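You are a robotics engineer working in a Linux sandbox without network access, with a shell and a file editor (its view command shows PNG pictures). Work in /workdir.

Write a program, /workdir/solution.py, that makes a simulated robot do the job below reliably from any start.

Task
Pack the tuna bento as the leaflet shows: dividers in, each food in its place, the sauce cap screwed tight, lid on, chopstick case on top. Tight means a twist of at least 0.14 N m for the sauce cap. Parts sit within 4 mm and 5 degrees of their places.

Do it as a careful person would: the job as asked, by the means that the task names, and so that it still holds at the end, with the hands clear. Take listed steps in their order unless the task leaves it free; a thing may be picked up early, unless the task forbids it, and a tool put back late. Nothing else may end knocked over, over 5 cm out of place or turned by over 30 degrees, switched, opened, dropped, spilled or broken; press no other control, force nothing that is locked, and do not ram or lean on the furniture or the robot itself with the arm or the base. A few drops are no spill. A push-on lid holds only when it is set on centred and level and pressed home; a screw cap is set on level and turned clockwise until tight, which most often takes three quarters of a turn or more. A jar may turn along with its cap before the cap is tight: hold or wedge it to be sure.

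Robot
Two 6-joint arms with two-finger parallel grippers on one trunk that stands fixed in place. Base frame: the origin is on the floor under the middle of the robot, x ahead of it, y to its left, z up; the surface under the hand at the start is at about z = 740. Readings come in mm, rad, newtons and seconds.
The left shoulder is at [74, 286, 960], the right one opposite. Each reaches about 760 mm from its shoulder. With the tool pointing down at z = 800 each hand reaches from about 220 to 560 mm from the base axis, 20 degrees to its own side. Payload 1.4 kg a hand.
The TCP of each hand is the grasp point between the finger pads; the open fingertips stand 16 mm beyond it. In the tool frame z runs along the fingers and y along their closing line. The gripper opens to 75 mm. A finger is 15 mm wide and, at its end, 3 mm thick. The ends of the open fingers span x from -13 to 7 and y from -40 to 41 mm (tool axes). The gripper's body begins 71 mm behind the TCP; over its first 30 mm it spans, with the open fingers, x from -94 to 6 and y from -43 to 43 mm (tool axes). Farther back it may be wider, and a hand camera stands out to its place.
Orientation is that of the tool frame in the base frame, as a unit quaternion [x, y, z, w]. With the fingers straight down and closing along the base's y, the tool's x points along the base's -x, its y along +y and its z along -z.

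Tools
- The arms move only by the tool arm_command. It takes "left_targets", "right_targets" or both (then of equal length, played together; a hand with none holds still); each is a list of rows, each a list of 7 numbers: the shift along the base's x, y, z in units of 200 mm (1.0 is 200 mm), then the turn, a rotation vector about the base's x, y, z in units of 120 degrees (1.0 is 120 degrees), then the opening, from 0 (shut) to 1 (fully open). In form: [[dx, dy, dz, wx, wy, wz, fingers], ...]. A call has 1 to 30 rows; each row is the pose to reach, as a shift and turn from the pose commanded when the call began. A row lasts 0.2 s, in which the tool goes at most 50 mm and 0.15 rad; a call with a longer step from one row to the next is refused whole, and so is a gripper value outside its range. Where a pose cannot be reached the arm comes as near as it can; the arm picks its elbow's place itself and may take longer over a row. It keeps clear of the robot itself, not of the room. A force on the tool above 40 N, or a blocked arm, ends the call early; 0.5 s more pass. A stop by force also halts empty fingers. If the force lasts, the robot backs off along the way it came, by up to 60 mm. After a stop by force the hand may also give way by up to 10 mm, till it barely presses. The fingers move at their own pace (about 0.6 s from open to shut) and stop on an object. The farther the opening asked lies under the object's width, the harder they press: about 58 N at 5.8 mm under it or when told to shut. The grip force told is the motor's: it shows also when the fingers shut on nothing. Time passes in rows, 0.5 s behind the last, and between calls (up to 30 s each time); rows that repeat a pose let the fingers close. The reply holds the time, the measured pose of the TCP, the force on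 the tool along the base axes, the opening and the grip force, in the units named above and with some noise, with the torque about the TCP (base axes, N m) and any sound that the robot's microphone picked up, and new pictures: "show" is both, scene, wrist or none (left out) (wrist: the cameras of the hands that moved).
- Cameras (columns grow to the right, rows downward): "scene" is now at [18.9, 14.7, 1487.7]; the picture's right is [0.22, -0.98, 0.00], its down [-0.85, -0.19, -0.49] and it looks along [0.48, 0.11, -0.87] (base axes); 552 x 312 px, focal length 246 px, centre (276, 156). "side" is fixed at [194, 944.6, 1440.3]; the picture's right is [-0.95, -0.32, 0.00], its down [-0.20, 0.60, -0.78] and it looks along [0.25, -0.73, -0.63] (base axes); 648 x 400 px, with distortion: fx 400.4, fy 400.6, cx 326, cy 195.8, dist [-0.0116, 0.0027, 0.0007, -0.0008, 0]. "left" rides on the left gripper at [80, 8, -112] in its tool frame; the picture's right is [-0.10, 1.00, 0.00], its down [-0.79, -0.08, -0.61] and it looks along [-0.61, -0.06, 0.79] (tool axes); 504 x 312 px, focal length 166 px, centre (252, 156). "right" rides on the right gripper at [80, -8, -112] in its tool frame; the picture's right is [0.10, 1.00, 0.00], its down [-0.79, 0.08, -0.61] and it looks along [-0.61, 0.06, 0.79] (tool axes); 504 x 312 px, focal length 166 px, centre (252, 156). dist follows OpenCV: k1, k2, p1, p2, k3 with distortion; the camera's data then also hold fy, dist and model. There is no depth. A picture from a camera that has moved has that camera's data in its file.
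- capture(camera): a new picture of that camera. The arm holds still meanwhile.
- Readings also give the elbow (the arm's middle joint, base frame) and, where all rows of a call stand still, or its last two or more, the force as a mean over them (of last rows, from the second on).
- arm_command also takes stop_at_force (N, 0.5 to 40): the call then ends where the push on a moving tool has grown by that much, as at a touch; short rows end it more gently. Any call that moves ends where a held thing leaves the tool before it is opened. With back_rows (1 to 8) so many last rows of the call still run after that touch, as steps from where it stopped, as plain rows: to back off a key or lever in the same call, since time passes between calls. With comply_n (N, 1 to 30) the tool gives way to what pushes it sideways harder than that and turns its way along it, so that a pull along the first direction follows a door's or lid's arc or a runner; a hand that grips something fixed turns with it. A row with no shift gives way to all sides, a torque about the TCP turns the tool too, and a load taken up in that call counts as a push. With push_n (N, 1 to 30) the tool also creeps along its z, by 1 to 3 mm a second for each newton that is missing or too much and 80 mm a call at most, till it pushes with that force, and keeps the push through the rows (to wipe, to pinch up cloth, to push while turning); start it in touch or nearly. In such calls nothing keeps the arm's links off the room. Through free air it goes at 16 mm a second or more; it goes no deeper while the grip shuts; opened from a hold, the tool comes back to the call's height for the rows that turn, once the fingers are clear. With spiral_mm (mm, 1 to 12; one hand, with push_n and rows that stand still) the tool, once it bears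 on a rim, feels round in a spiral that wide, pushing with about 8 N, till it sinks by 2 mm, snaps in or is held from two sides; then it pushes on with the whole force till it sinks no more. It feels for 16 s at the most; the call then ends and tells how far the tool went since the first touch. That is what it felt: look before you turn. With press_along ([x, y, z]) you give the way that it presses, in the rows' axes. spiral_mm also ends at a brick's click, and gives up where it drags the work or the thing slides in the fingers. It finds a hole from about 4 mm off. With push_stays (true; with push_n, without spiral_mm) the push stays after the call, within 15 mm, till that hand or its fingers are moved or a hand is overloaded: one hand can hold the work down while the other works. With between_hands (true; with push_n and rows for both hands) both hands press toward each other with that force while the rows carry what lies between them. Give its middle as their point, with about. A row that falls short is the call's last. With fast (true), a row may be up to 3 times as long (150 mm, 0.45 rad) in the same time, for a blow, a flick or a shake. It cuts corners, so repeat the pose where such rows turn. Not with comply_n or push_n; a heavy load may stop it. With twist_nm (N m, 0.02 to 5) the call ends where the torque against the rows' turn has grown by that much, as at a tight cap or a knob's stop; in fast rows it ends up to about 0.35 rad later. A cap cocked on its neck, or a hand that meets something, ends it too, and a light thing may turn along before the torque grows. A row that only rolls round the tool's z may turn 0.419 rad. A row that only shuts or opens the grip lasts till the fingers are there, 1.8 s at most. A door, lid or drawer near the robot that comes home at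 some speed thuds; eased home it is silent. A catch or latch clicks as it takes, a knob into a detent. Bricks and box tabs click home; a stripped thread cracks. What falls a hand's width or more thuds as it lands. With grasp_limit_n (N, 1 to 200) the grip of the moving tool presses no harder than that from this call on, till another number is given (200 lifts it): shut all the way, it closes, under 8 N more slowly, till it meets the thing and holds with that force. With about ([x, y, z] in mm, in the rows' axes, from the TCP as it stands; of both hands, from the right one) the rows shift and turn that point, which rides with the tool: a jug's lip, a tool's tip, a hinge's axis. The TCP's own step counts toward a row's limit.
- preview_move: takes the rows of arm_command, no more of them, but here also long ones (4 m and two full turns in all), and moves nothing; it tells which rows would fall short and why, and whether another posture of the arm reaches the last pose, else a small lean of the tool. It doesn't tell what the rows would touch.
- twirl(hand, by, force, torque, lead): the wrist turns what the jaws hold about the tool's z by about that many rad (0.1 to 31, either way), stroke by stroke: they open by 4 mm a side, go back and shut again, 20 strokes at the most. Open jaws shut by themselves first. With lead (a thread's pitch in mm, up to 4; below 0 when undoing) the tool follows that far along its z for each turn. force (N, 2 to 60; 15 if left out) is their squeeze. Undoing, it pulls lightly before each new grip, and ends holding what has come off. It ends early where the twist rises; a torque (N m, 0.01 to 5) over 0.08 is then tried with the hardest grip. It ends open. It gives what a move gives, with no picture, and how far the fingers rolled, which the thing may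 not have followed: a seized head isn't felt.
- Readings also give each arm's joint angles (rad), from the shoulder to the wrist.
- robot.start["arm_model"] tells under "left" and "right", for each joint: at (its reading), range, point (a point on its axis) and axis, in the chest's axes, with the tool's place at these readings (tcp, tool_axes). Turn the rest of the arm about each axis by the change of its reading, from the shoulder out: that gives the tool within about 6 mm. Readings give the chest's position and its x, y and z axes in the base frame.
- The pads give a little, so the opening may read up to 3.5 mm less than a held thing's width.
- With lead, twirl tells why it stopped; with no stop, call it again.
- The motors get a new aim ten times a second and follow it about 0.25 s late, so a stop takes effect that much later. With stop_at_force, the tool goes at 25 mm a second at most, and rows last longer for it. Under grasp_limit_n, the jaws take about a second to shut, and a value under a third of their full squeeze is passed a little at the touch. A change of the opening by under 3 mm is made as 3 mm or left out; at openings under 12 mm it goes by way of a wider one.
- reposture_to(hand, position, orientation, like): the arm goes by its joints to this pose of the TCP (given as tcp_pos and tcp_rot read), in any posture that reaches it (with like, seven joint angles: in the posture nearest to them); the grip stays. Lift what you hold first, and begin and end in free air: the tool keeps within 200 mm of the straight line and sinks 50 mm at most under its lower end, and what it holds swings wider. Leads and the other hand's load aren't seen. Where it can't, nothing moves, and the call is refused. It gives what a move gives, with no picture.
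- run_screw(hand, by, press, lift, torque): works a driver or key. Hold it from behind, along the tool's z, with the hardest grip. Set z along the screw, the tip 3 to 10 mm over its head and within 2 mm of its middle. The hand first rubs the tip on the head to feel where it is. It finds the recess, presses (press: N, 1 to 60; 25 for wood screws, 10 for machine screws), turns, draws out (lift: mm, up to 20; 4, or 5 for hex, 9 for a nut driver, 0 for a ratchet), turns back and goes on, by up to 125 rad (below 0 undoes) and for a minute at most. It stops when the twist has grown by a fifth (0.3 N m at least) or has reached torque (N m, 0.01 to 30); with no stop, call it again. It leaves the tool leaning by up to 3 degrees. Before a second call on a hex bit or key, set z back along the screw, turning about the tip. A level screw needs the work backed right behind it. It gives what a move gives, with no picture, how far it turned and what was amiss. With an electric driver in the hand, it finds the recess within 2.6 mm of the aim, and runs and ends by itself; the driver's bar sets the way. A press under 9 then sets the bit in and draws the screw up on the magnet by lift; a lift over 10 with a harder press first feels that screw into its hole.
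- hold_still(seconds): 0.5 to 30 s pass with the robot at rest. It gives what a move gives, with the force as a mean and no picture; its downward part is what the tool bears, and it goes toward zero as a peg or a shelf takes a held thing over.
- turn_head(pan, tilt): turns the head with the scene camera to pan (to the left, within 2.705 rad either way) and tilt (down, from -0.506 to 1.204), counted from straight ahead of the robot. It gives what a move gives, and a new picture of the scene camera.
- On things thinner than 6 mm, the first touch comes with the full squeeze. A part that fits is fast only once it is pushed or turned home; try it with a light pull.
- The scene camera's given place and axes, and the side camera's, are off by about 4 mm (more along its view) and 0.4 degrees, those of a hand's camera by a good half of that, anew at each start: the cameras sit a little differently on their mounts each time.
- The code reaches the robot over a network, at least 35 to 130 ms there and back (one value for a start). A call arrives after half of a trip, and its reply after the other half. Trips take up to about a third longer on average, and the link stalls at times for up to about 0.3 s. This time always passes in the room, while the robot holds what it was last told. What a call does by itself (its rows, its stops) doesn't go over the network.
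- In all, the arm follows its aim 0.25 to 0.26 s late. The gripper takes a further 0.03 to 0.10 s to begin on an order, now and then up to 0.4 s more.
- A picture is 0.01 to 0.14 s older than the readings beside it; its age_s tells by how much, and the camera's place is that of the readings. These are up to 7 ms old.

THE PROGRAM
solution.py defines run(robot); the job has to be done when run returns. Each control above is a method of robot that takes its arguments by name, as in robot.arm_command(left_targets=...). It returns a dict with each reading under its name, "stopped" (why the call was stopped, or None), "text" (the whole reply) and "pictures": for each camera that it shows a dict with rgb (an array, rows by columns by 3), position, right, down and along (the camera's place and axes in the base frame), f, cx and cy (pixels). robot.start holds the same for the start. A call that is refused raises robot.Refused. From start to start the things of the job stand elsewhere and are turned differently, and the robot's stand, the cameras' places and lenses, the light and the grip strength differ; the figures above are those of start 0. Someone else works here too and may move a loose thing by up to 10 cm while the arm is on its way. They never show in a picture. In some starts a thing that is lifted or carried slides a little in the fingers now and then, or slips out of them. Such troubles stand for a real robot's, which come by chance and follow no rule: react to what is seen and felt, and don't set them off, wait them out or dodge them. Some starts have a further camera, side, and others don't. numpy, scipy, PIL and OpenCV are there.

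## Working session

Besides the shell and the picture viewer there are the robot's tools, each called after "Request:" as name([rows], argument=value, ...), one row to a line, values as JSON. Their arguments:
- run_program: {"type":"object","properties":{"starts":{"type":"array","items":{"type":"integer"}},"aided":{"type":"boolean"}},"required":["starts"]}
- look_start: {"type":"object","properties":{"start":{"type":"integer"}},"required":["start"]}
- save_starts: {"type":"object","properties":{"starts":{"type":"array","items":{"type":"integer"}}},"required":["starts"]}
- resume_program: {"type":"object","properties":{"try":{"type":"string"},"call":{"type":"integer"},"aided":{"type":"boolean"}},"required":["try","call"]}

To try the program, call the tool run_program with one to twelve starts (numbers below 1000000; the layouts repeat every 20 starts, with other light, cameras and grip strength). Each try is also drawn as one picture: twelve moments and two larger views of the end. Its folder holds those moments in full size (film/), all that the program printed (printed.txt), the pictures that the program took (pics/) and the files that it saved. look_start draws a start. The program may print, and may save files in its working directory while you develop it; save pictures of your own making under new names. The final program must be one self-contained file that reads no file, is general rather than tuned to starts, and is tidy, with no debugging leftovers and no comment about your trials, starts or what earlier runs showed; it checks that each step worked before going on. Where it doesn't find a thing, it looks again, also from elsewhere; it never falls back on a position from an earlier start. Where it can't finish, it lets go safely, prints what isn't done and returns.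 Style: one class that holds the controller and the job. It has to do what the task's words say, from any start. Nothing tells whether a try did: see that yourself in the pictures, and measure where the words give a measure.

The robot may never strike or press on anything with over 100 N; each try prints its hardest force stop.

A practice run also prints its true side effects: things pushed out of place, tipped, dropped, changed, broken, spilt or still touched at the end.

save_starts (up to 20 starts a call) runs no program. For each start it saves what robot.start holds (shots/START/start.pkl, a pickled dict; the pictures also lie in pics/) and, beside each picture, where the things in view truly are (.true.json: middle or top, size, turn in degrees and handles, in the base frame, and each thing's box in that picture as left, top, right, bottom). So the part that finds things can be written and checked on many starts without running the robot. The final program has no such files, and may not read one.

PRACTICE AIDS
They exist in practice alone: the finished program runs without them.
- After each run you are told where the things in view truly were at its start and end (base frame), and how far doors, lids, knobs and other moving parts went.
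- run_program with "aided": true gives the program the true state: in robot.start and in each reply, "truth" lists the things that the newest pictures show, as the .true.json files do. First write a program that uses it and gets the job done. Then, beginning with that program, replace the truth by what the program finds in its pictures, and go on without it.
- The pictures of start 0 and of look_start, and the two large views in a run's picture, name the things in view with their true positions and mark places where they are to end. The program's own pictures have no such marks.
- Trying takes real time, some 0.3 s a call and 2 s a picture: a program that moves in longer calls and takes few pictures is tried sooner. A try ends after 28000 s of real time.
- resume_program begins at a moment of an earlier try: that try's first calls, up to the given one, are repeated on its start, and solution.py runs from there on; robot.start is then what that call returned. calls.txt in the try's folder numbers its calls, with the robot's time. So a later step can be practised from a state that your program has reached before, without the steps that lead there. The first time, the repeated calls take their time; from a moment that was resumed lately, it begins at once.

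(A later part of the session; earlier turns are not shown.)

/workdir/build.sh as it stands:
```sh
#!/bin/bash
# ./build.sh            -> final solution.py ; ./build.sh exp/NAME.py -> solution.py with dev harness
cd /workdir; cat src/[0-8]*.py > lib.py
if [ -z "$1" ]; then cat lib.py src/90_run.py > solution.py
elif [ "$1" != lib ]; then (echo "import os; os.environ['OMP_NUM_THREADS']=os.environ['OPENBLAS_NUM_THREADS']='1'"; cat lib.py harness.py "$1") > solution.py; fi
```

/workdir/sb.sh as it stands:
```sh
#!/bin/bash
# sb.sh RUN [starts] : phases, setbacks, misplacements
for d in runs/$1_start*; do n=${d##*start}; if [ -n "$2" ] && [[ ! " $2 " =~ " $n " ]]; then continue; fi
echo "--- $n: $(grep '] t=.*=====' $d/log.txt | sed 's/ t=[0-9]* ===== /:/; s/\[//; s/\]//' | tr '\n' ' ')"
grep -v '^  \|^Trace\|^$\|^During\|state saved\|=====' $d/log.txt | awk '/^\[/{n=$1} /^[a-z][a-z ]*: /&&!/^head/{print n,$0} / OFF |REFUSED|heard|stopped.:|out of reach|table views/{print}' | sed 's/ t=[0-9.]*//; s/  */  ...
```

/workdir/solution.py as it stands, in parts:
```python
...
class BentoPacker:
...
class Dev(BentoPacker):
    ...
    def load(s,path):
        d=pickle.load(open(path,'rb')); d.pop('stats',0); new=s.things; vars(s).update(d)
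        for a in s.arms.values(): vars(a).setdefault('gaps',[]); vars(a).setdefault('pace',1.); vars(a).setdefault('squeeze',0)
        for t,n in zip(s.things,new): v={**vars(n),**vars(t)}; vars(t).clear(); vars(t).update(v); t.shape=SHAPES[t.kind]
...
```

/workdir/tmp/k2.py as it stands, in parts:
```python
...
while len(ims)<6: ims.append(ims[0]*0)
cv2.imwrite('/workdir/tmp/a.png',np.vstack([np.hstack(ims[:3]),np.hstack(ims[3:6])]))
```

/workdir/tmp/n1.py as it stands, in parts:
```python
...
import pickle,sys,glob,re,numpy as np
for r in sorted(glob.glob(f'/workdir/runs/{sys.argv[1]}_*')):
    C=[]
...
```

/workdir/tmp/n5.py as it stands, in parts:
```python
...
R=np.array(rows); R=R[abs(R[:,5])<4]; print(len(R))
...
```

```bash
cd /workdir && cat > tmp/chk.py <<'EOF'
"""chk.py FILE : offsets from the end reports (start, then x y yaw of box, long, lid, short, short, rice, omelette, roll, rice, omelette, roll, tuna x3, bean, ginger)"""
import sys,numpy as np
K='box long lid short short rice egg roll rice egg roll tuna tuna tuna bean ginger'.split()
P=dict(long=[(0,0)],lid=[(0,0)],short=[(-40,0),(40,0)],rice=[(-99,43),(-63,43)],egg=[(64,43),(98,43)],roll=[(-99,-43),(-63,-43)],tuna=[(-24.5,43),(0,43),(24.5,43)],bean=[(-18.75,-43)],ginger=[(18.75,-43)])
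for l in open(sys.argv[1]):
    n,*v=l.split(); v=np.array(v,float).reshape(16,3); a=np.radians(v[0,2]); R=np.array([[np.cos(a),np.sin(a)],[-np.sin(a),np.cos(a)]]); out=[]
    for k,t in zip(K[1:],v[1:]):
        p=R@(t[:2]-v[0,:2]); d=min((p-q for q in P[k]),key=np.linalg.norm); yaw=(t[2]-v[0,2]+45)%90-45 if k not in('roll','bean','ginger') else 0
        out.append((np.linalg.norm(d),abs(yaw),k,d.round(1)))
    o=sorted(out,key=lambda o:-o[0]); print(n,'worst',*['%s %.1f %s'%(x[2],x[0],x[3]) for x in o[:2]],'| yaw %.0f'%max(x[1] for x in out))
EOF
cat > tmp/e065.txt <<'EOF'
652 471 402 -75 471 402 -76 472 402 -76 462 441 14 481 363 14 489 508 -76 529 351 105 405 488 130 497 474 -76 536 318 104 412 453 -106 507 436 -76 520 389 104 512 412 -75 427 408 -143 434 372 -79
653 464 273 90 465 274 90 463 274 -90 465 233 0 465 314 0 421 213 -90 420 338 -90 507 176 150 422 176 89 422 373 -90 507 213 118 420 249 90 421 298 -90 423 275 -90 506 254 -164 510 291 156
654 456 300 -90 457 300 90 457 299 90 457 260 0 457 340 0 498 397 90 499 236 -90 415 398 -165 499 361 90 499 203 -90 415 361 -29 500 322 -90 498 275 90 498 299 90 415 318 -44 413 282 -104
655 489 449 -60 489 449 -60 488 450 -60 469 484 30 509 414 30 477 557 -60 558 415 117 421 481 135 495 524 120 575 386 -60 403 512 -165 515 491 -60 539 449 -60 525 471 120 443 444 -43 462 412 30
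656 454 290 -90 455 289 -90 455 289 90 455 329 0 455 249 0 496 387 -90 497 226 -90 411 352 -45 495 352 90 496 192 -90 412 388 -74 498 312 -90 496 265 90 496 289 -90 411 307 -67 412 272 131
657 464 375 -75 464 375 -75 465 374 -75 455 414 15 475 337 15 489 447 105 522 325 -75 398 460 91 481 480 -75 530 293 -76 405 425 31 501 408 104 507 386 -76 513 364 -75 418 382 10 428 346 -13
658 509 303 -90 510 304 -90 510 302 -90 510 344 0 510 264 0 551 402 -90 553 241 90 466 400 9 552 364 90 553 205 90 466 366 -81 552 327 90 553 305 -90 553 279 90 467 323 -128 467 287 74
659 495 320 -90 495 320 -90 496 319 90 496 361 0 496 279 0 536 419 90 539 256 -90 452 417 2 537 382 90 537 224 -90 452 382 37 538 343 90 536 296 -90 538 321 -90 452 339 -105 451 300 -75
660 493 340 -90 493 340 -90 493 341 -90 494 380 0 493 300 0 536 437 89 535 275 89 450 403 13 535 402 -90 535 242 -90 450 439 149 535 361 89 535 314 -90 536 339 90 450 358 160 450 322 13
666 477 416 -77 477 415 -77 476 416 103 468 455 13 486 377 13 503 487 103 532 362 -77 421 465 -153 495 521 104 541 329 103 413 502 150 514 449 103 518 427 103 523 402 -77 430 424 79 439 388 112
671 483 403 105 483 403 -75 482 404 -75 473 442 15 493 365 15 466 297 104 425 455 105 541 354 30 458 333 -76 416 487 -75 550 319 58 447 370 -75 435 415 105 442 393 -75 529 399 -160 519 433 131
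668 468 401 -76 468 401 -76 469 400 -76 458 440 14 478 362 14 486 505 104 526 348 104 412 452 -71 494 471 104 534 315 105 403 484 -140 516 388 104 504 435 104 510 413 104 423 409 -65 429 373 21
EOF
python tmp/chk.py tmp/e065.txt; python tmp/n5.py 065; ./sb.sh 065 | grep -v 'torque\|REFUSED\|left the tool\|table views\| OFF ' | cut -c1-100; grep -h "SITS case" runs/065_*/log.txt | cut -c1-80; for d in runs/065_*; do echo -n "${d: -3}: "; grep "closed pot \[" $d/log.txt | grep "SITS\|OFF" | tail -1 | cut -c1-80; done; ls runs/065_start652/film; python -c "
from PIL import Image; print(Image.open('runs/065_start652/film.png').size)"
```

```text
652 worst bean 2.6 [1.6 2.1] rice 2.2 [1.3 1.8] | yaw 1
653 worst ginger 3.1 [-0.7 -3. ] rice 3.0 [ 3. -0.] | yaw 1
654 worst roll 2.8 [2. 2.] tuna 2.7 [2.5 1. ] | yaw 0
655 worst roll 1.4 [1.4 0. ] lid 1.4 [-1.4 -0.4] | yaw 3
656 worst tuna 2.7 [2.5 1. ] rice 2.2 [ 2. -1.] | yaw 0
657 worst tuna 2.5 [2.2 1.3] rice 2.1 [2.  0.6] | yaw 1
658 worst ginger 2.9 [-2.8  1. ] tuna 2.2 [-2.  1.] | yaw 0
659 worst egg 2.2 [-2. -1.] tuna 2.1 [-0.5 -2. ] | yaw 0
660 worst tuna 3.6 [ 3.5 -1. ] rice 2.0 [2. 0.] | yaw 1
666 worst roll 2.7 [ 2.7 -0.5] rice 2.0 [ 0.7 -1.8] | yaw 1
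671 worst bean 3.0 [ 3.  -0.4] rice 2.0 [ 1.9 -0.7] | yaw 1
668 worst roll 2.7 [2.7 0. ] rice 2.5 [ 2.4 -0.4] | yaw 1
123
way 9
  start err -0.6 -0.25 2 -2.0 -1.9
  start err -0.25 0.25 5 -2.6 -2.0 -0.8 -0.8 0.8
way 15
way 21
  start err -1.2 -0.6 2 -2.2 0.8
  start err -0.6 -0.25 24 -2.2 -2.2 -2.2 -2.2 -2.1 -2.1 -2.0 -2.0 -2.0 -2.0 -1.9 -1.9 -1.9 -1.9 -1.9 -1.8 -1.8 -1.7 -1.6 -1.3 -1.1 -1.1 -1.1 -1.0
  start err -0.25 0.25 88 -1.9 -1.9 -1.8 -1.8 -1.8 -1.8 -1.8 -1.8 -1.8 -1.8 -1.8 -1.8 -1.8 -1.8 -1.8 -1.8 -1.8 -1.8 -1.7 -1.7 -1.7 -1.7 -1.7 -1.7 -1.7 -1.7 -1.7 -1.7 -1.7 -1.7 -1.7 -1.7 -1.7 -1.6 -1.6 -1.6 -1.6 -1.6 -1.6 -1.6 -1.6 -1.6 -1.6 -1.5 -1.5 -1.5 -1.5 -1.5 -1.5 -1.5 -1.5 -1.5 -1.4 -1.1 -1.0 -1.0 -1.0 -1.0 -1.0 -1.0 -1.0 -1.0 -1.0 -1.0 -0.9 -0.9 -0.9 -0.9 -0.9 -0.9 -0.9 -0.9 -0.9 -0.9 -0.9 -0.9 -0.9 -0.9 -0.9 -0.9 -0.8 -0.8 -0.8 -0.8 -0.8 -0.8 -0.7 -0.6
  start err 0.25 1.5 2 -1.3 -0.3
--- 652: 0:survey 57:box 149:dividers 267:fan 269:tuna 431:omelette 565:rice 774:cups 877:rolls 953:
--- 653: 0:survey 58:box 186:dividers 303:fan 305:tuna 519:omelette 728:rice 858:cups 990:rolls 1075
[135] box: the case slipped out of the fingers
[932] bean cup: the bean cup is not where it was
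[1294] case: the case slipped out of the fingers
--- 654: 0:survey 57:box 127:dividers 221:fan 223:tuna 371:omelette 473:rice 568:cups 676:rolls 754:
--- 655: 0:survey 57:box 160:dividers 302:fan 304:tuna 481:omelette 614:rice 792:cups 872:rolls 984:
[626] rice ball: the rice ball slipped out of the fingers
--- 656: 0:survey 60:box 143:dividers 226:fan 228:tuna 408:omelette 498:rice 606:cups 679:rolls 775:
[140] arm_command {'left hand out of reach, approached as far as the arm can': "row 1 (row 1: the ar
--- 657: 0:survey 58:box 143:dividers 241:fan 243:tuna 390:omelette 503:rice 636:cups 750:rolls 857:
[512] rice ball: the rice ball slipped out of the fingers
--- 658: 0:survey 57:box 105:dividers 200:fan 202:tuna 348:omelette 439:rice 556:cups 689:rolls 772:
--- 659: 0:survey 58:box 138:dividers 237:fan 239:tuna 397:omelette 499:rice 677:cups 805:rolls 899:
--- 660: 0:survey 60:box 150:dividers 252:fan 254:tuna 422:omelette 539:rice 758:cups 846:rolls 952:
--- 666: 0:survey 56:box 146:dividers 255:fan 257:tuna 476:omelette 578:rice 750:cups 853:rolls 996:
[104] arm_command {'left hand out of reach, approached as far as the arm can': "row 1 (row 1: the ar
--- 668: 0:survey 57:box 143:dividers 244:fan 246:tuna 421:omelette 543:rice 699:cups 777:rolls 833:
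--- 671: 0:survey 57:box 132:dividers 229:fan 231:tuna 378:omelette 483:rice 631:cups 726:rolls 812:
[563] rice ball: the rice ball slipped out of the fingers
[816] pot: the pot is not where it was
[1251] t=2124 SITS case [0.3 0.8 0.7] yaw 0.2 tilt 0.9  
[1334] t=2201 SITS case [-1.6 -0.1  1.8] yaw -0.1 tilt 0.6  
[1009] t=1797 SITS case [1.1 0.8 1.3] yaw 0.6 tilt 1.0  
[1298] t=2114 SITS case [-0.3  0.4  2.2] yaw 0.7 tilt 1.5  
[1020] t=1861 SITS case [ 0.6 -0.3  0.8] yaw -0.0 tilt 0.7  
[1225] t=2087 SITS case [-0.2  0.3  1.8] yaw 0.1 tilt 1.1  
[1055] t=1719 SITS case [1.2 0.  1.2] yaw -0.1 tilt 0.5  
[1186] t=2126 SITS case [-1.4  0.5  1.2] yaw -0.3 tilt 0.8  
[1190] t=2074 SITS case [-0.9 -0.8  3.1] yaw 0.1 tilt 1.5  
[1232] t=2044 SITS case [-2.   0.2  2. ] yaw -0.4 tilt 0.9  
[1100] t=1868 SITS case [0.1 0.3 1. ] yaw 0.7 tilt 0.7  
[1141] t=1875 SITS case [ 0.1 -0.5  1. ] yaw 0.5 tilt 0.8  
652: [1185] t=2004 SITS closed pot [ 0.9  0.2 -0. ] yaw 0.0 tilt 0.0  
653: [1239] t=2055 SITS closed pot [-0.5 -1.1  0. ] yaw 0.0 tilt 0.0  
654: [940] t=1679 SITS closed pot [-0.2 -0.6  0. ] yaw 0.0 tilt 0.0  
655: [1197] t=1948 SITS closed pot [-1.7 -1.5 -0. ] yaw 0.0 tilt 0.0  
656: [961] t=1765 SITS closed pot [ 0.9  0.8 -0. ] yaw -0.0 tilt 0.0  
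657: [1157] t=1974 SITS closed pot [ 1.  -0.5  0. ] yaw 0.0 tilt 0.0  
658: [958] t=1580 SITS closed pot [ 0.8  0.7 -0. ] yaw -0.0 tilt 0.0  
659: [1115] t=2004 SITS closed pot [-1.9  0.9  0. ] yaw 0.0 tilt 0.0  
660: [1120] t=1948 SITS closed pot [-0.1 -0.5 -0. ] yaw 0.0 tilt 0.0  
666: [1145] t=1904 SITS closed pot [-1.  -0.3 -0. ] yaw -0.0 tilt 0.0  
668: [1038] t=1761 SITS closed pot [-0.9 -0.6 -0. ] yaw 0.0 tilt 0.0  
671: [1073] t=1774 SITS closed pot [ 1.8  0.9 -0. ] yaw 0.0 tilt 0.0  
00_0s.png
01_59s.png
02_112s.png
03_204s.png
04_345s.png
05_527s.png
06_726s.png
07_996s.png
08_1225s.png
09_1510s.png
10_1763s.png
11_2124s.png
(1280, 1000)
```

View /workdir/runs/065_start652/film.png

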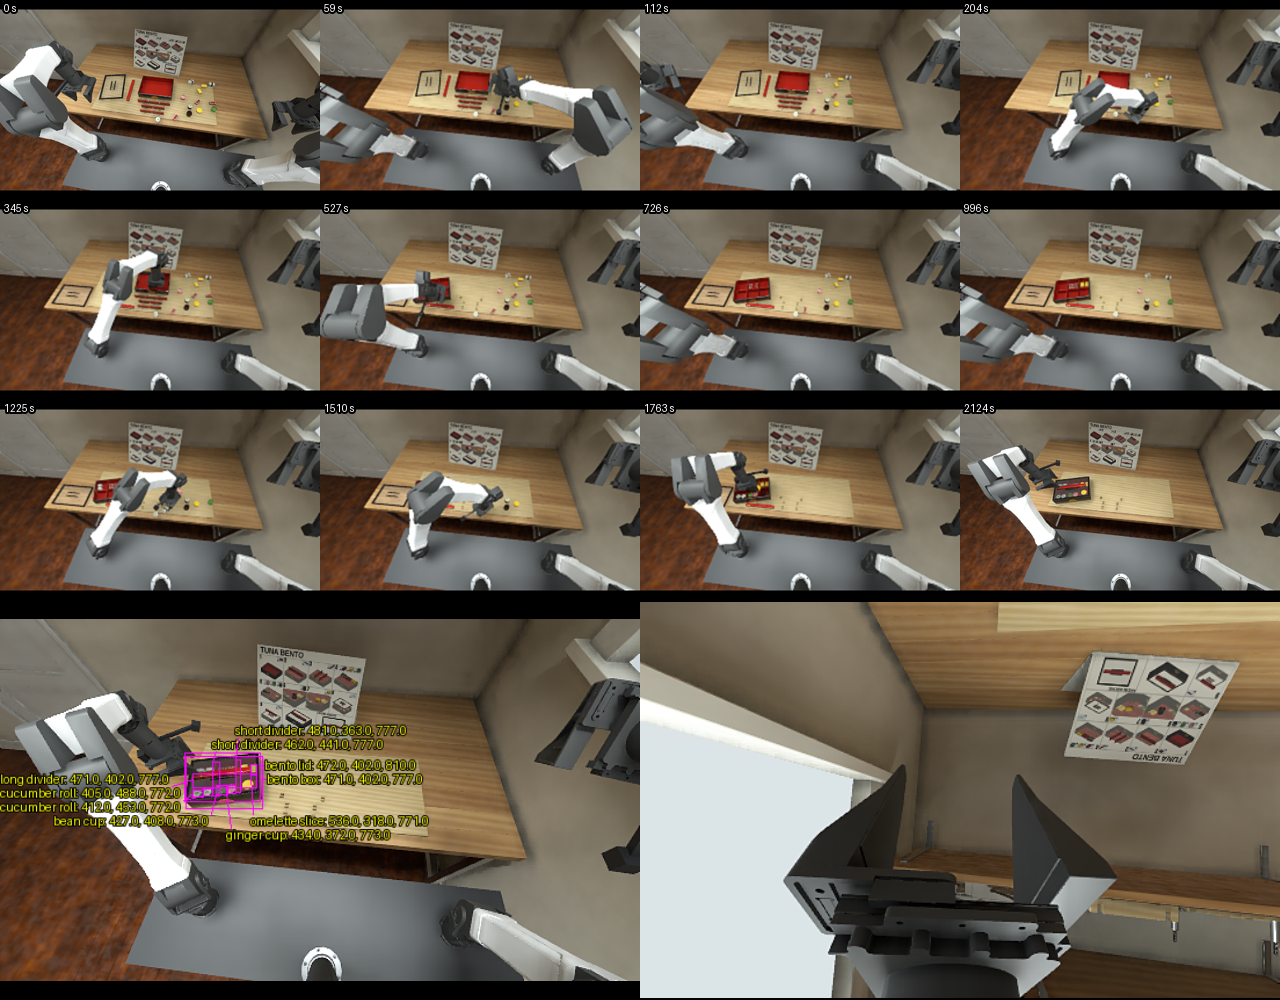

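```bash
cd /workdir && python - <<'EOF'
import numpy as np,collections
K='box long lid short short rice egg roll rice egg roll tuna tuna tuna bean ginger'.split()
P=dict(long=[(0,0)],lid=[(0,0)],short=[(-40,0),(40,0)],rice=[(-99,43),(-63,43)],egg=[(64,43),(98,43)],roll=[(-99,-43),(-63,-43)],tuna=[(-24.5,43),(0,43),(24.5,43)],bean=[(-18.75,-43)],ginger=[(18.75,-43)])
D=collections.defaultdict(list)
for l in open('tmp/e065.txt'):
    n,*v=l.split(); v=np.array(v,float).reshape(16,3); a=np.radians(v[0,2]); R=np.array([[np.cos(a),np.sin(a)],[-np.sin(a),np.cos(a)]])
    for k,t in zip(K[1:],v[1:]):
        p=R@(t[:2]-v[0,:2]); q=min(P[k],key=lambda q:np.linalg.norm(p-q)); D[k,q].append(p-q)
for k in sorted(D): print(k,np.mean(D[k],0).round(1),np.std(D[k],0).round(1))
EOF
grep "tuna \[" runs/065_start660/log.txt | grep "SITS\|OFF" | cut -c1-70; sed -n 25,34p src/18_grips.py
cat > tmp/last.py <<'EOF'
"""last.py RUN : the last left-hand picture of each try"""
import sys,glob,cv2,numpy as np
ims=[]
for d in sorted(glob.glob(f'/workdir/runs/{sys.argv[1]}_*')):
    f=max(glob.glob(d+'/pics/*_left.png'),key=lambda f:int(f.split('/')[-1].split('_')[0]))
    im=cv2.resize(cv2.imread(f)[:230,110:410],None,fx=1.33,fy=1.33,interpolation=cv2.INTER_CUBIC); cv2.putText(im,d.split('start')[-1],(3,16),0,.6,(0,255,255),2); ims.append(im)
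while len(ims)%4: ims.append(ims[0]*0)
cv2.imwrite('/workdir/tmp/a.png',np.vstack([np.hstack(ims[j:j+4]) for j in range(0,len(ims),4)]))
EOF
python tmp/last.py 065
```

```text
('bean', (-18.75, -43)) [0.6 0.6] [1.1 0.9]
('egg', (64, 43)) [0.3 0. ] [0.9 0.8]
('egg', (98, 43)) [-0.  -0.5] [1.1 0.7]
('ginger', (18.75, -43)) [-0.4 -0.2] [1.  1.2]
('lid', (0, 0)) [0.5 0.6] [0.9 0.6]
('long', (0, 0)) [0.2 0.1] [0.5 0.6]
('rice', (-99, 43)) [ 1.2 -0.4] [0.9 1.1]
('rice', (-63, 43)) [ 1.2 -0.6] [0.9 0.7]
('roll', (-99, -43)) [1.  0.5] [1.1 0.7]
('roll', (-63, -43)) [0.8 0. ] [1.3 0.8]
('short', (-40, 0)) [-0.1  0.6] [0.5 0.7]
('short', (40, 0)) [0.2 0.3] [0.6 0.7]
('tuna', (-24.5, 43)) [1.5 0.4] [1.  0.6]
('tuna', (0, 43)) [ 0.  -0.3] [1.3 0.9]
('tuna', (24.5, 43)) [ 0.1 -0.2] [0.7 1. ]
[308] t=599 SITS tuna [ 2.5 -0.3  0. ] yaw -0.4 tilt 0.0  
[369] t=702 SITS tuna [ 1. -0.  0.] yaw 0.1 tilt 0.0  
[418] t=781 SITS tuna [1.1 0.1 0. ] yaw -0.1 tilt 0.0  
[420] t=783 SITS tuna [ 2.3 -0.2 -0. ] yaw -0.2 tilt 0.0  
[422] t=786 SITS tuna [ 1.3 -0.1 -0. ] yaw 0.1 tilt 0.0  
[480] t=884 SITS tuna [ 1.1 -0.2  0. ] yaw 0.3 tilt 0.0  
[756] t=1328 SITS tuna [ 2.9 -0.2  0. ] yaw -0.1 tilt 0.0  
[1098] t=1922 SITS tuna [ 2.5 -0.2 -0. ] yaw 0.0 tilt 0.0  
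[1100] t=1924 SITS tuna [ 1.2 -0.   0. ] yaw 0.1 tilt 0.0  
[1102] t=1926 SITS tuna [1.1 0.3 0. ] yaw -0.1 tilt 0.0  
# Things that look the same on their side, and the width below which they lie so between the pads.
NARROW = {'rice ball': 29.85, 'omelette': 24.0}
# The leaflet's places: x to the right and y to the back for someone who faces the gold fan, and the turn.
PLACES = {'long divider': [(0, 0, 0)], 'short divider': [(-40.2, 0, 90), (40.2, 0, 90)],
          'tuna': [(-24.5, 43, 0), (24.5, 43, 0), (0, 43, 0)], 'omelette': [(64, 43, 0), (98, 43, 0)],
          'rice ball': [(-99, 43, 0), (-63, 43, 0)], 'ginger cup': [(18.75, -43, 0)], 'bean cup': [(-18.75, -43, 0)],
          'roll': [(-99, -43, 0), (-63, -43, 0)], 'pot': [(81, -43, 0)], 'lid': [(0, 0, 0)], 'case': [(0, 0, 0)]}
# The left arm's joint angles at which it shows the pot to the right hand, and the twist that it gives the cap.
SHOWING, TIGHT = np.array([-0.35, 0.52, 1.7, 0.15, -0.55, 0]), 0.2
```

View /workdir/tmp/a.png

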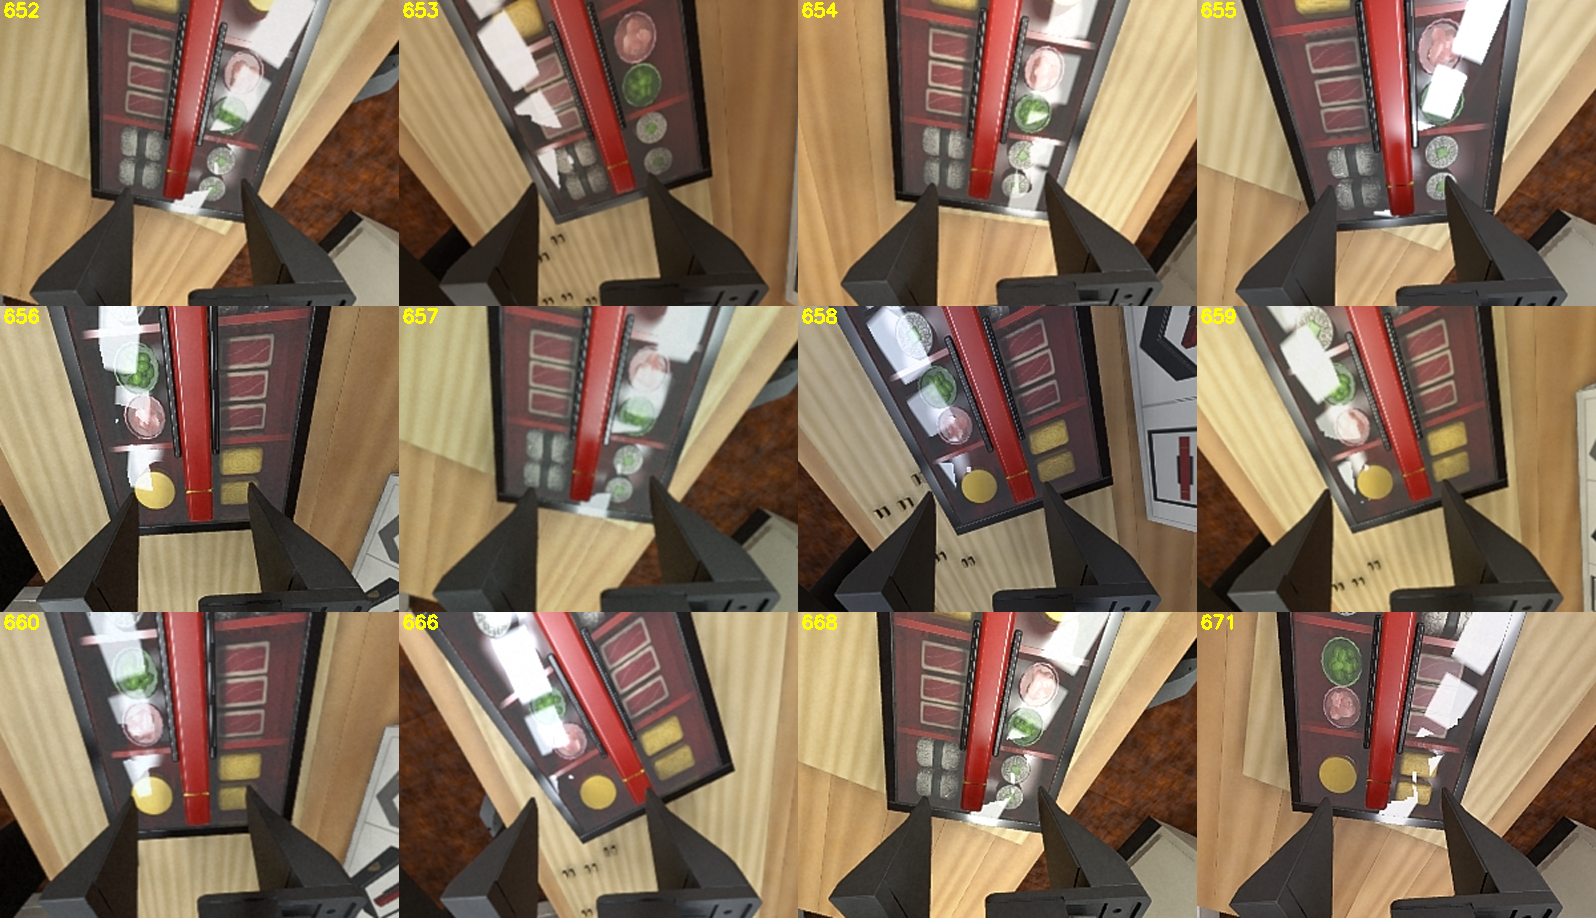

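```bash
cd /workdir && diff -rq src src_ctx20; ./build.sh && cp solution.py final_ctx20.py && python -c "
import solution,pickle,types
r=types.SimpleNamespace(start=pickle.load(open('shots/0/start.pkl','rb')),Refused=KeyError)
print('constructs',len(solution.BentoPacker(r).things))"; wc -l solution.py; awk 'length>120' solution.py | wc -l; grep -n "^import\|^from\|^class \|print(\|open(\|pickle\|truth\|environ\|sleep" solution.py; sed -n 1,22p solution.py; tail -5 solution.py
```

```text
constructs 19
2770 solution.py
0
5:from the edges of known shapes in the hand cameras' pictures.  Lengths are in mm, angles in rad.
7:from contextlib import suppress
8:from itertools import islice
9:from types import SimpleNamespace
11:import cv2
12:import numpy as np
13:from numpy.linalg import inv, norm
14:from scipy.spatial.transform import Rotation
920:class BentoPacker:
1842:    def footprint(self, thing, poses):
1859:        room = distances(self.footprint(thing, poses[keep]), solids).min(1)
2574:        points, movable = self.footprint(self.box, poses), [self.lid, self.case]
2602:        costs = self.box_costs(poses) + (self.beyond_board(self.footprint(box, poses)).max(1) + 5).clip(0) / 12
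2606:        needed = min(distances(self.footprint(box, start), solids).min() - 1, 12)
2608:            some = some[distances(self.footprint(box, on_way(share, some)), solids).min(1) > needed]
2702:                print(f'{name}: {setback}')
2763:            print('The bento is packed.')
2765:            print(f'Giving up: {trouble}. Not done: ' + '; '.join(name for name, _ in steps) + '.')
"""Packs the tuna bento as its leaflet shows.

The left arm assembles; the right arm hands it the things that lie beyond its reach.  The arms' readings
are a few degrees off, so one Kalman filter estimates their errors together with the places of all things,
from the edges of known shapes in the hand cameras' pictures.  Lengths are in mm, angles in rad.
"""
from contextlib import suppress
from itertools import islice
from types import SimpleNamespace

import cv2
import numpy as np
from numpy.linalg import inv, norm
from scipy.spatial.transform import Rotation

DEG = np.pi / 180
TABLE_Z, BOARD_Z = 740.0, 750.0
BOARD_HALF = np.array([161.4, 441, 5])


# ---------------------------------------------------------------- rigid poses (4 x 4, any leading axes)

        self.clear_hands()


def run(robot):
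    BentoPacker(robot).work()
```

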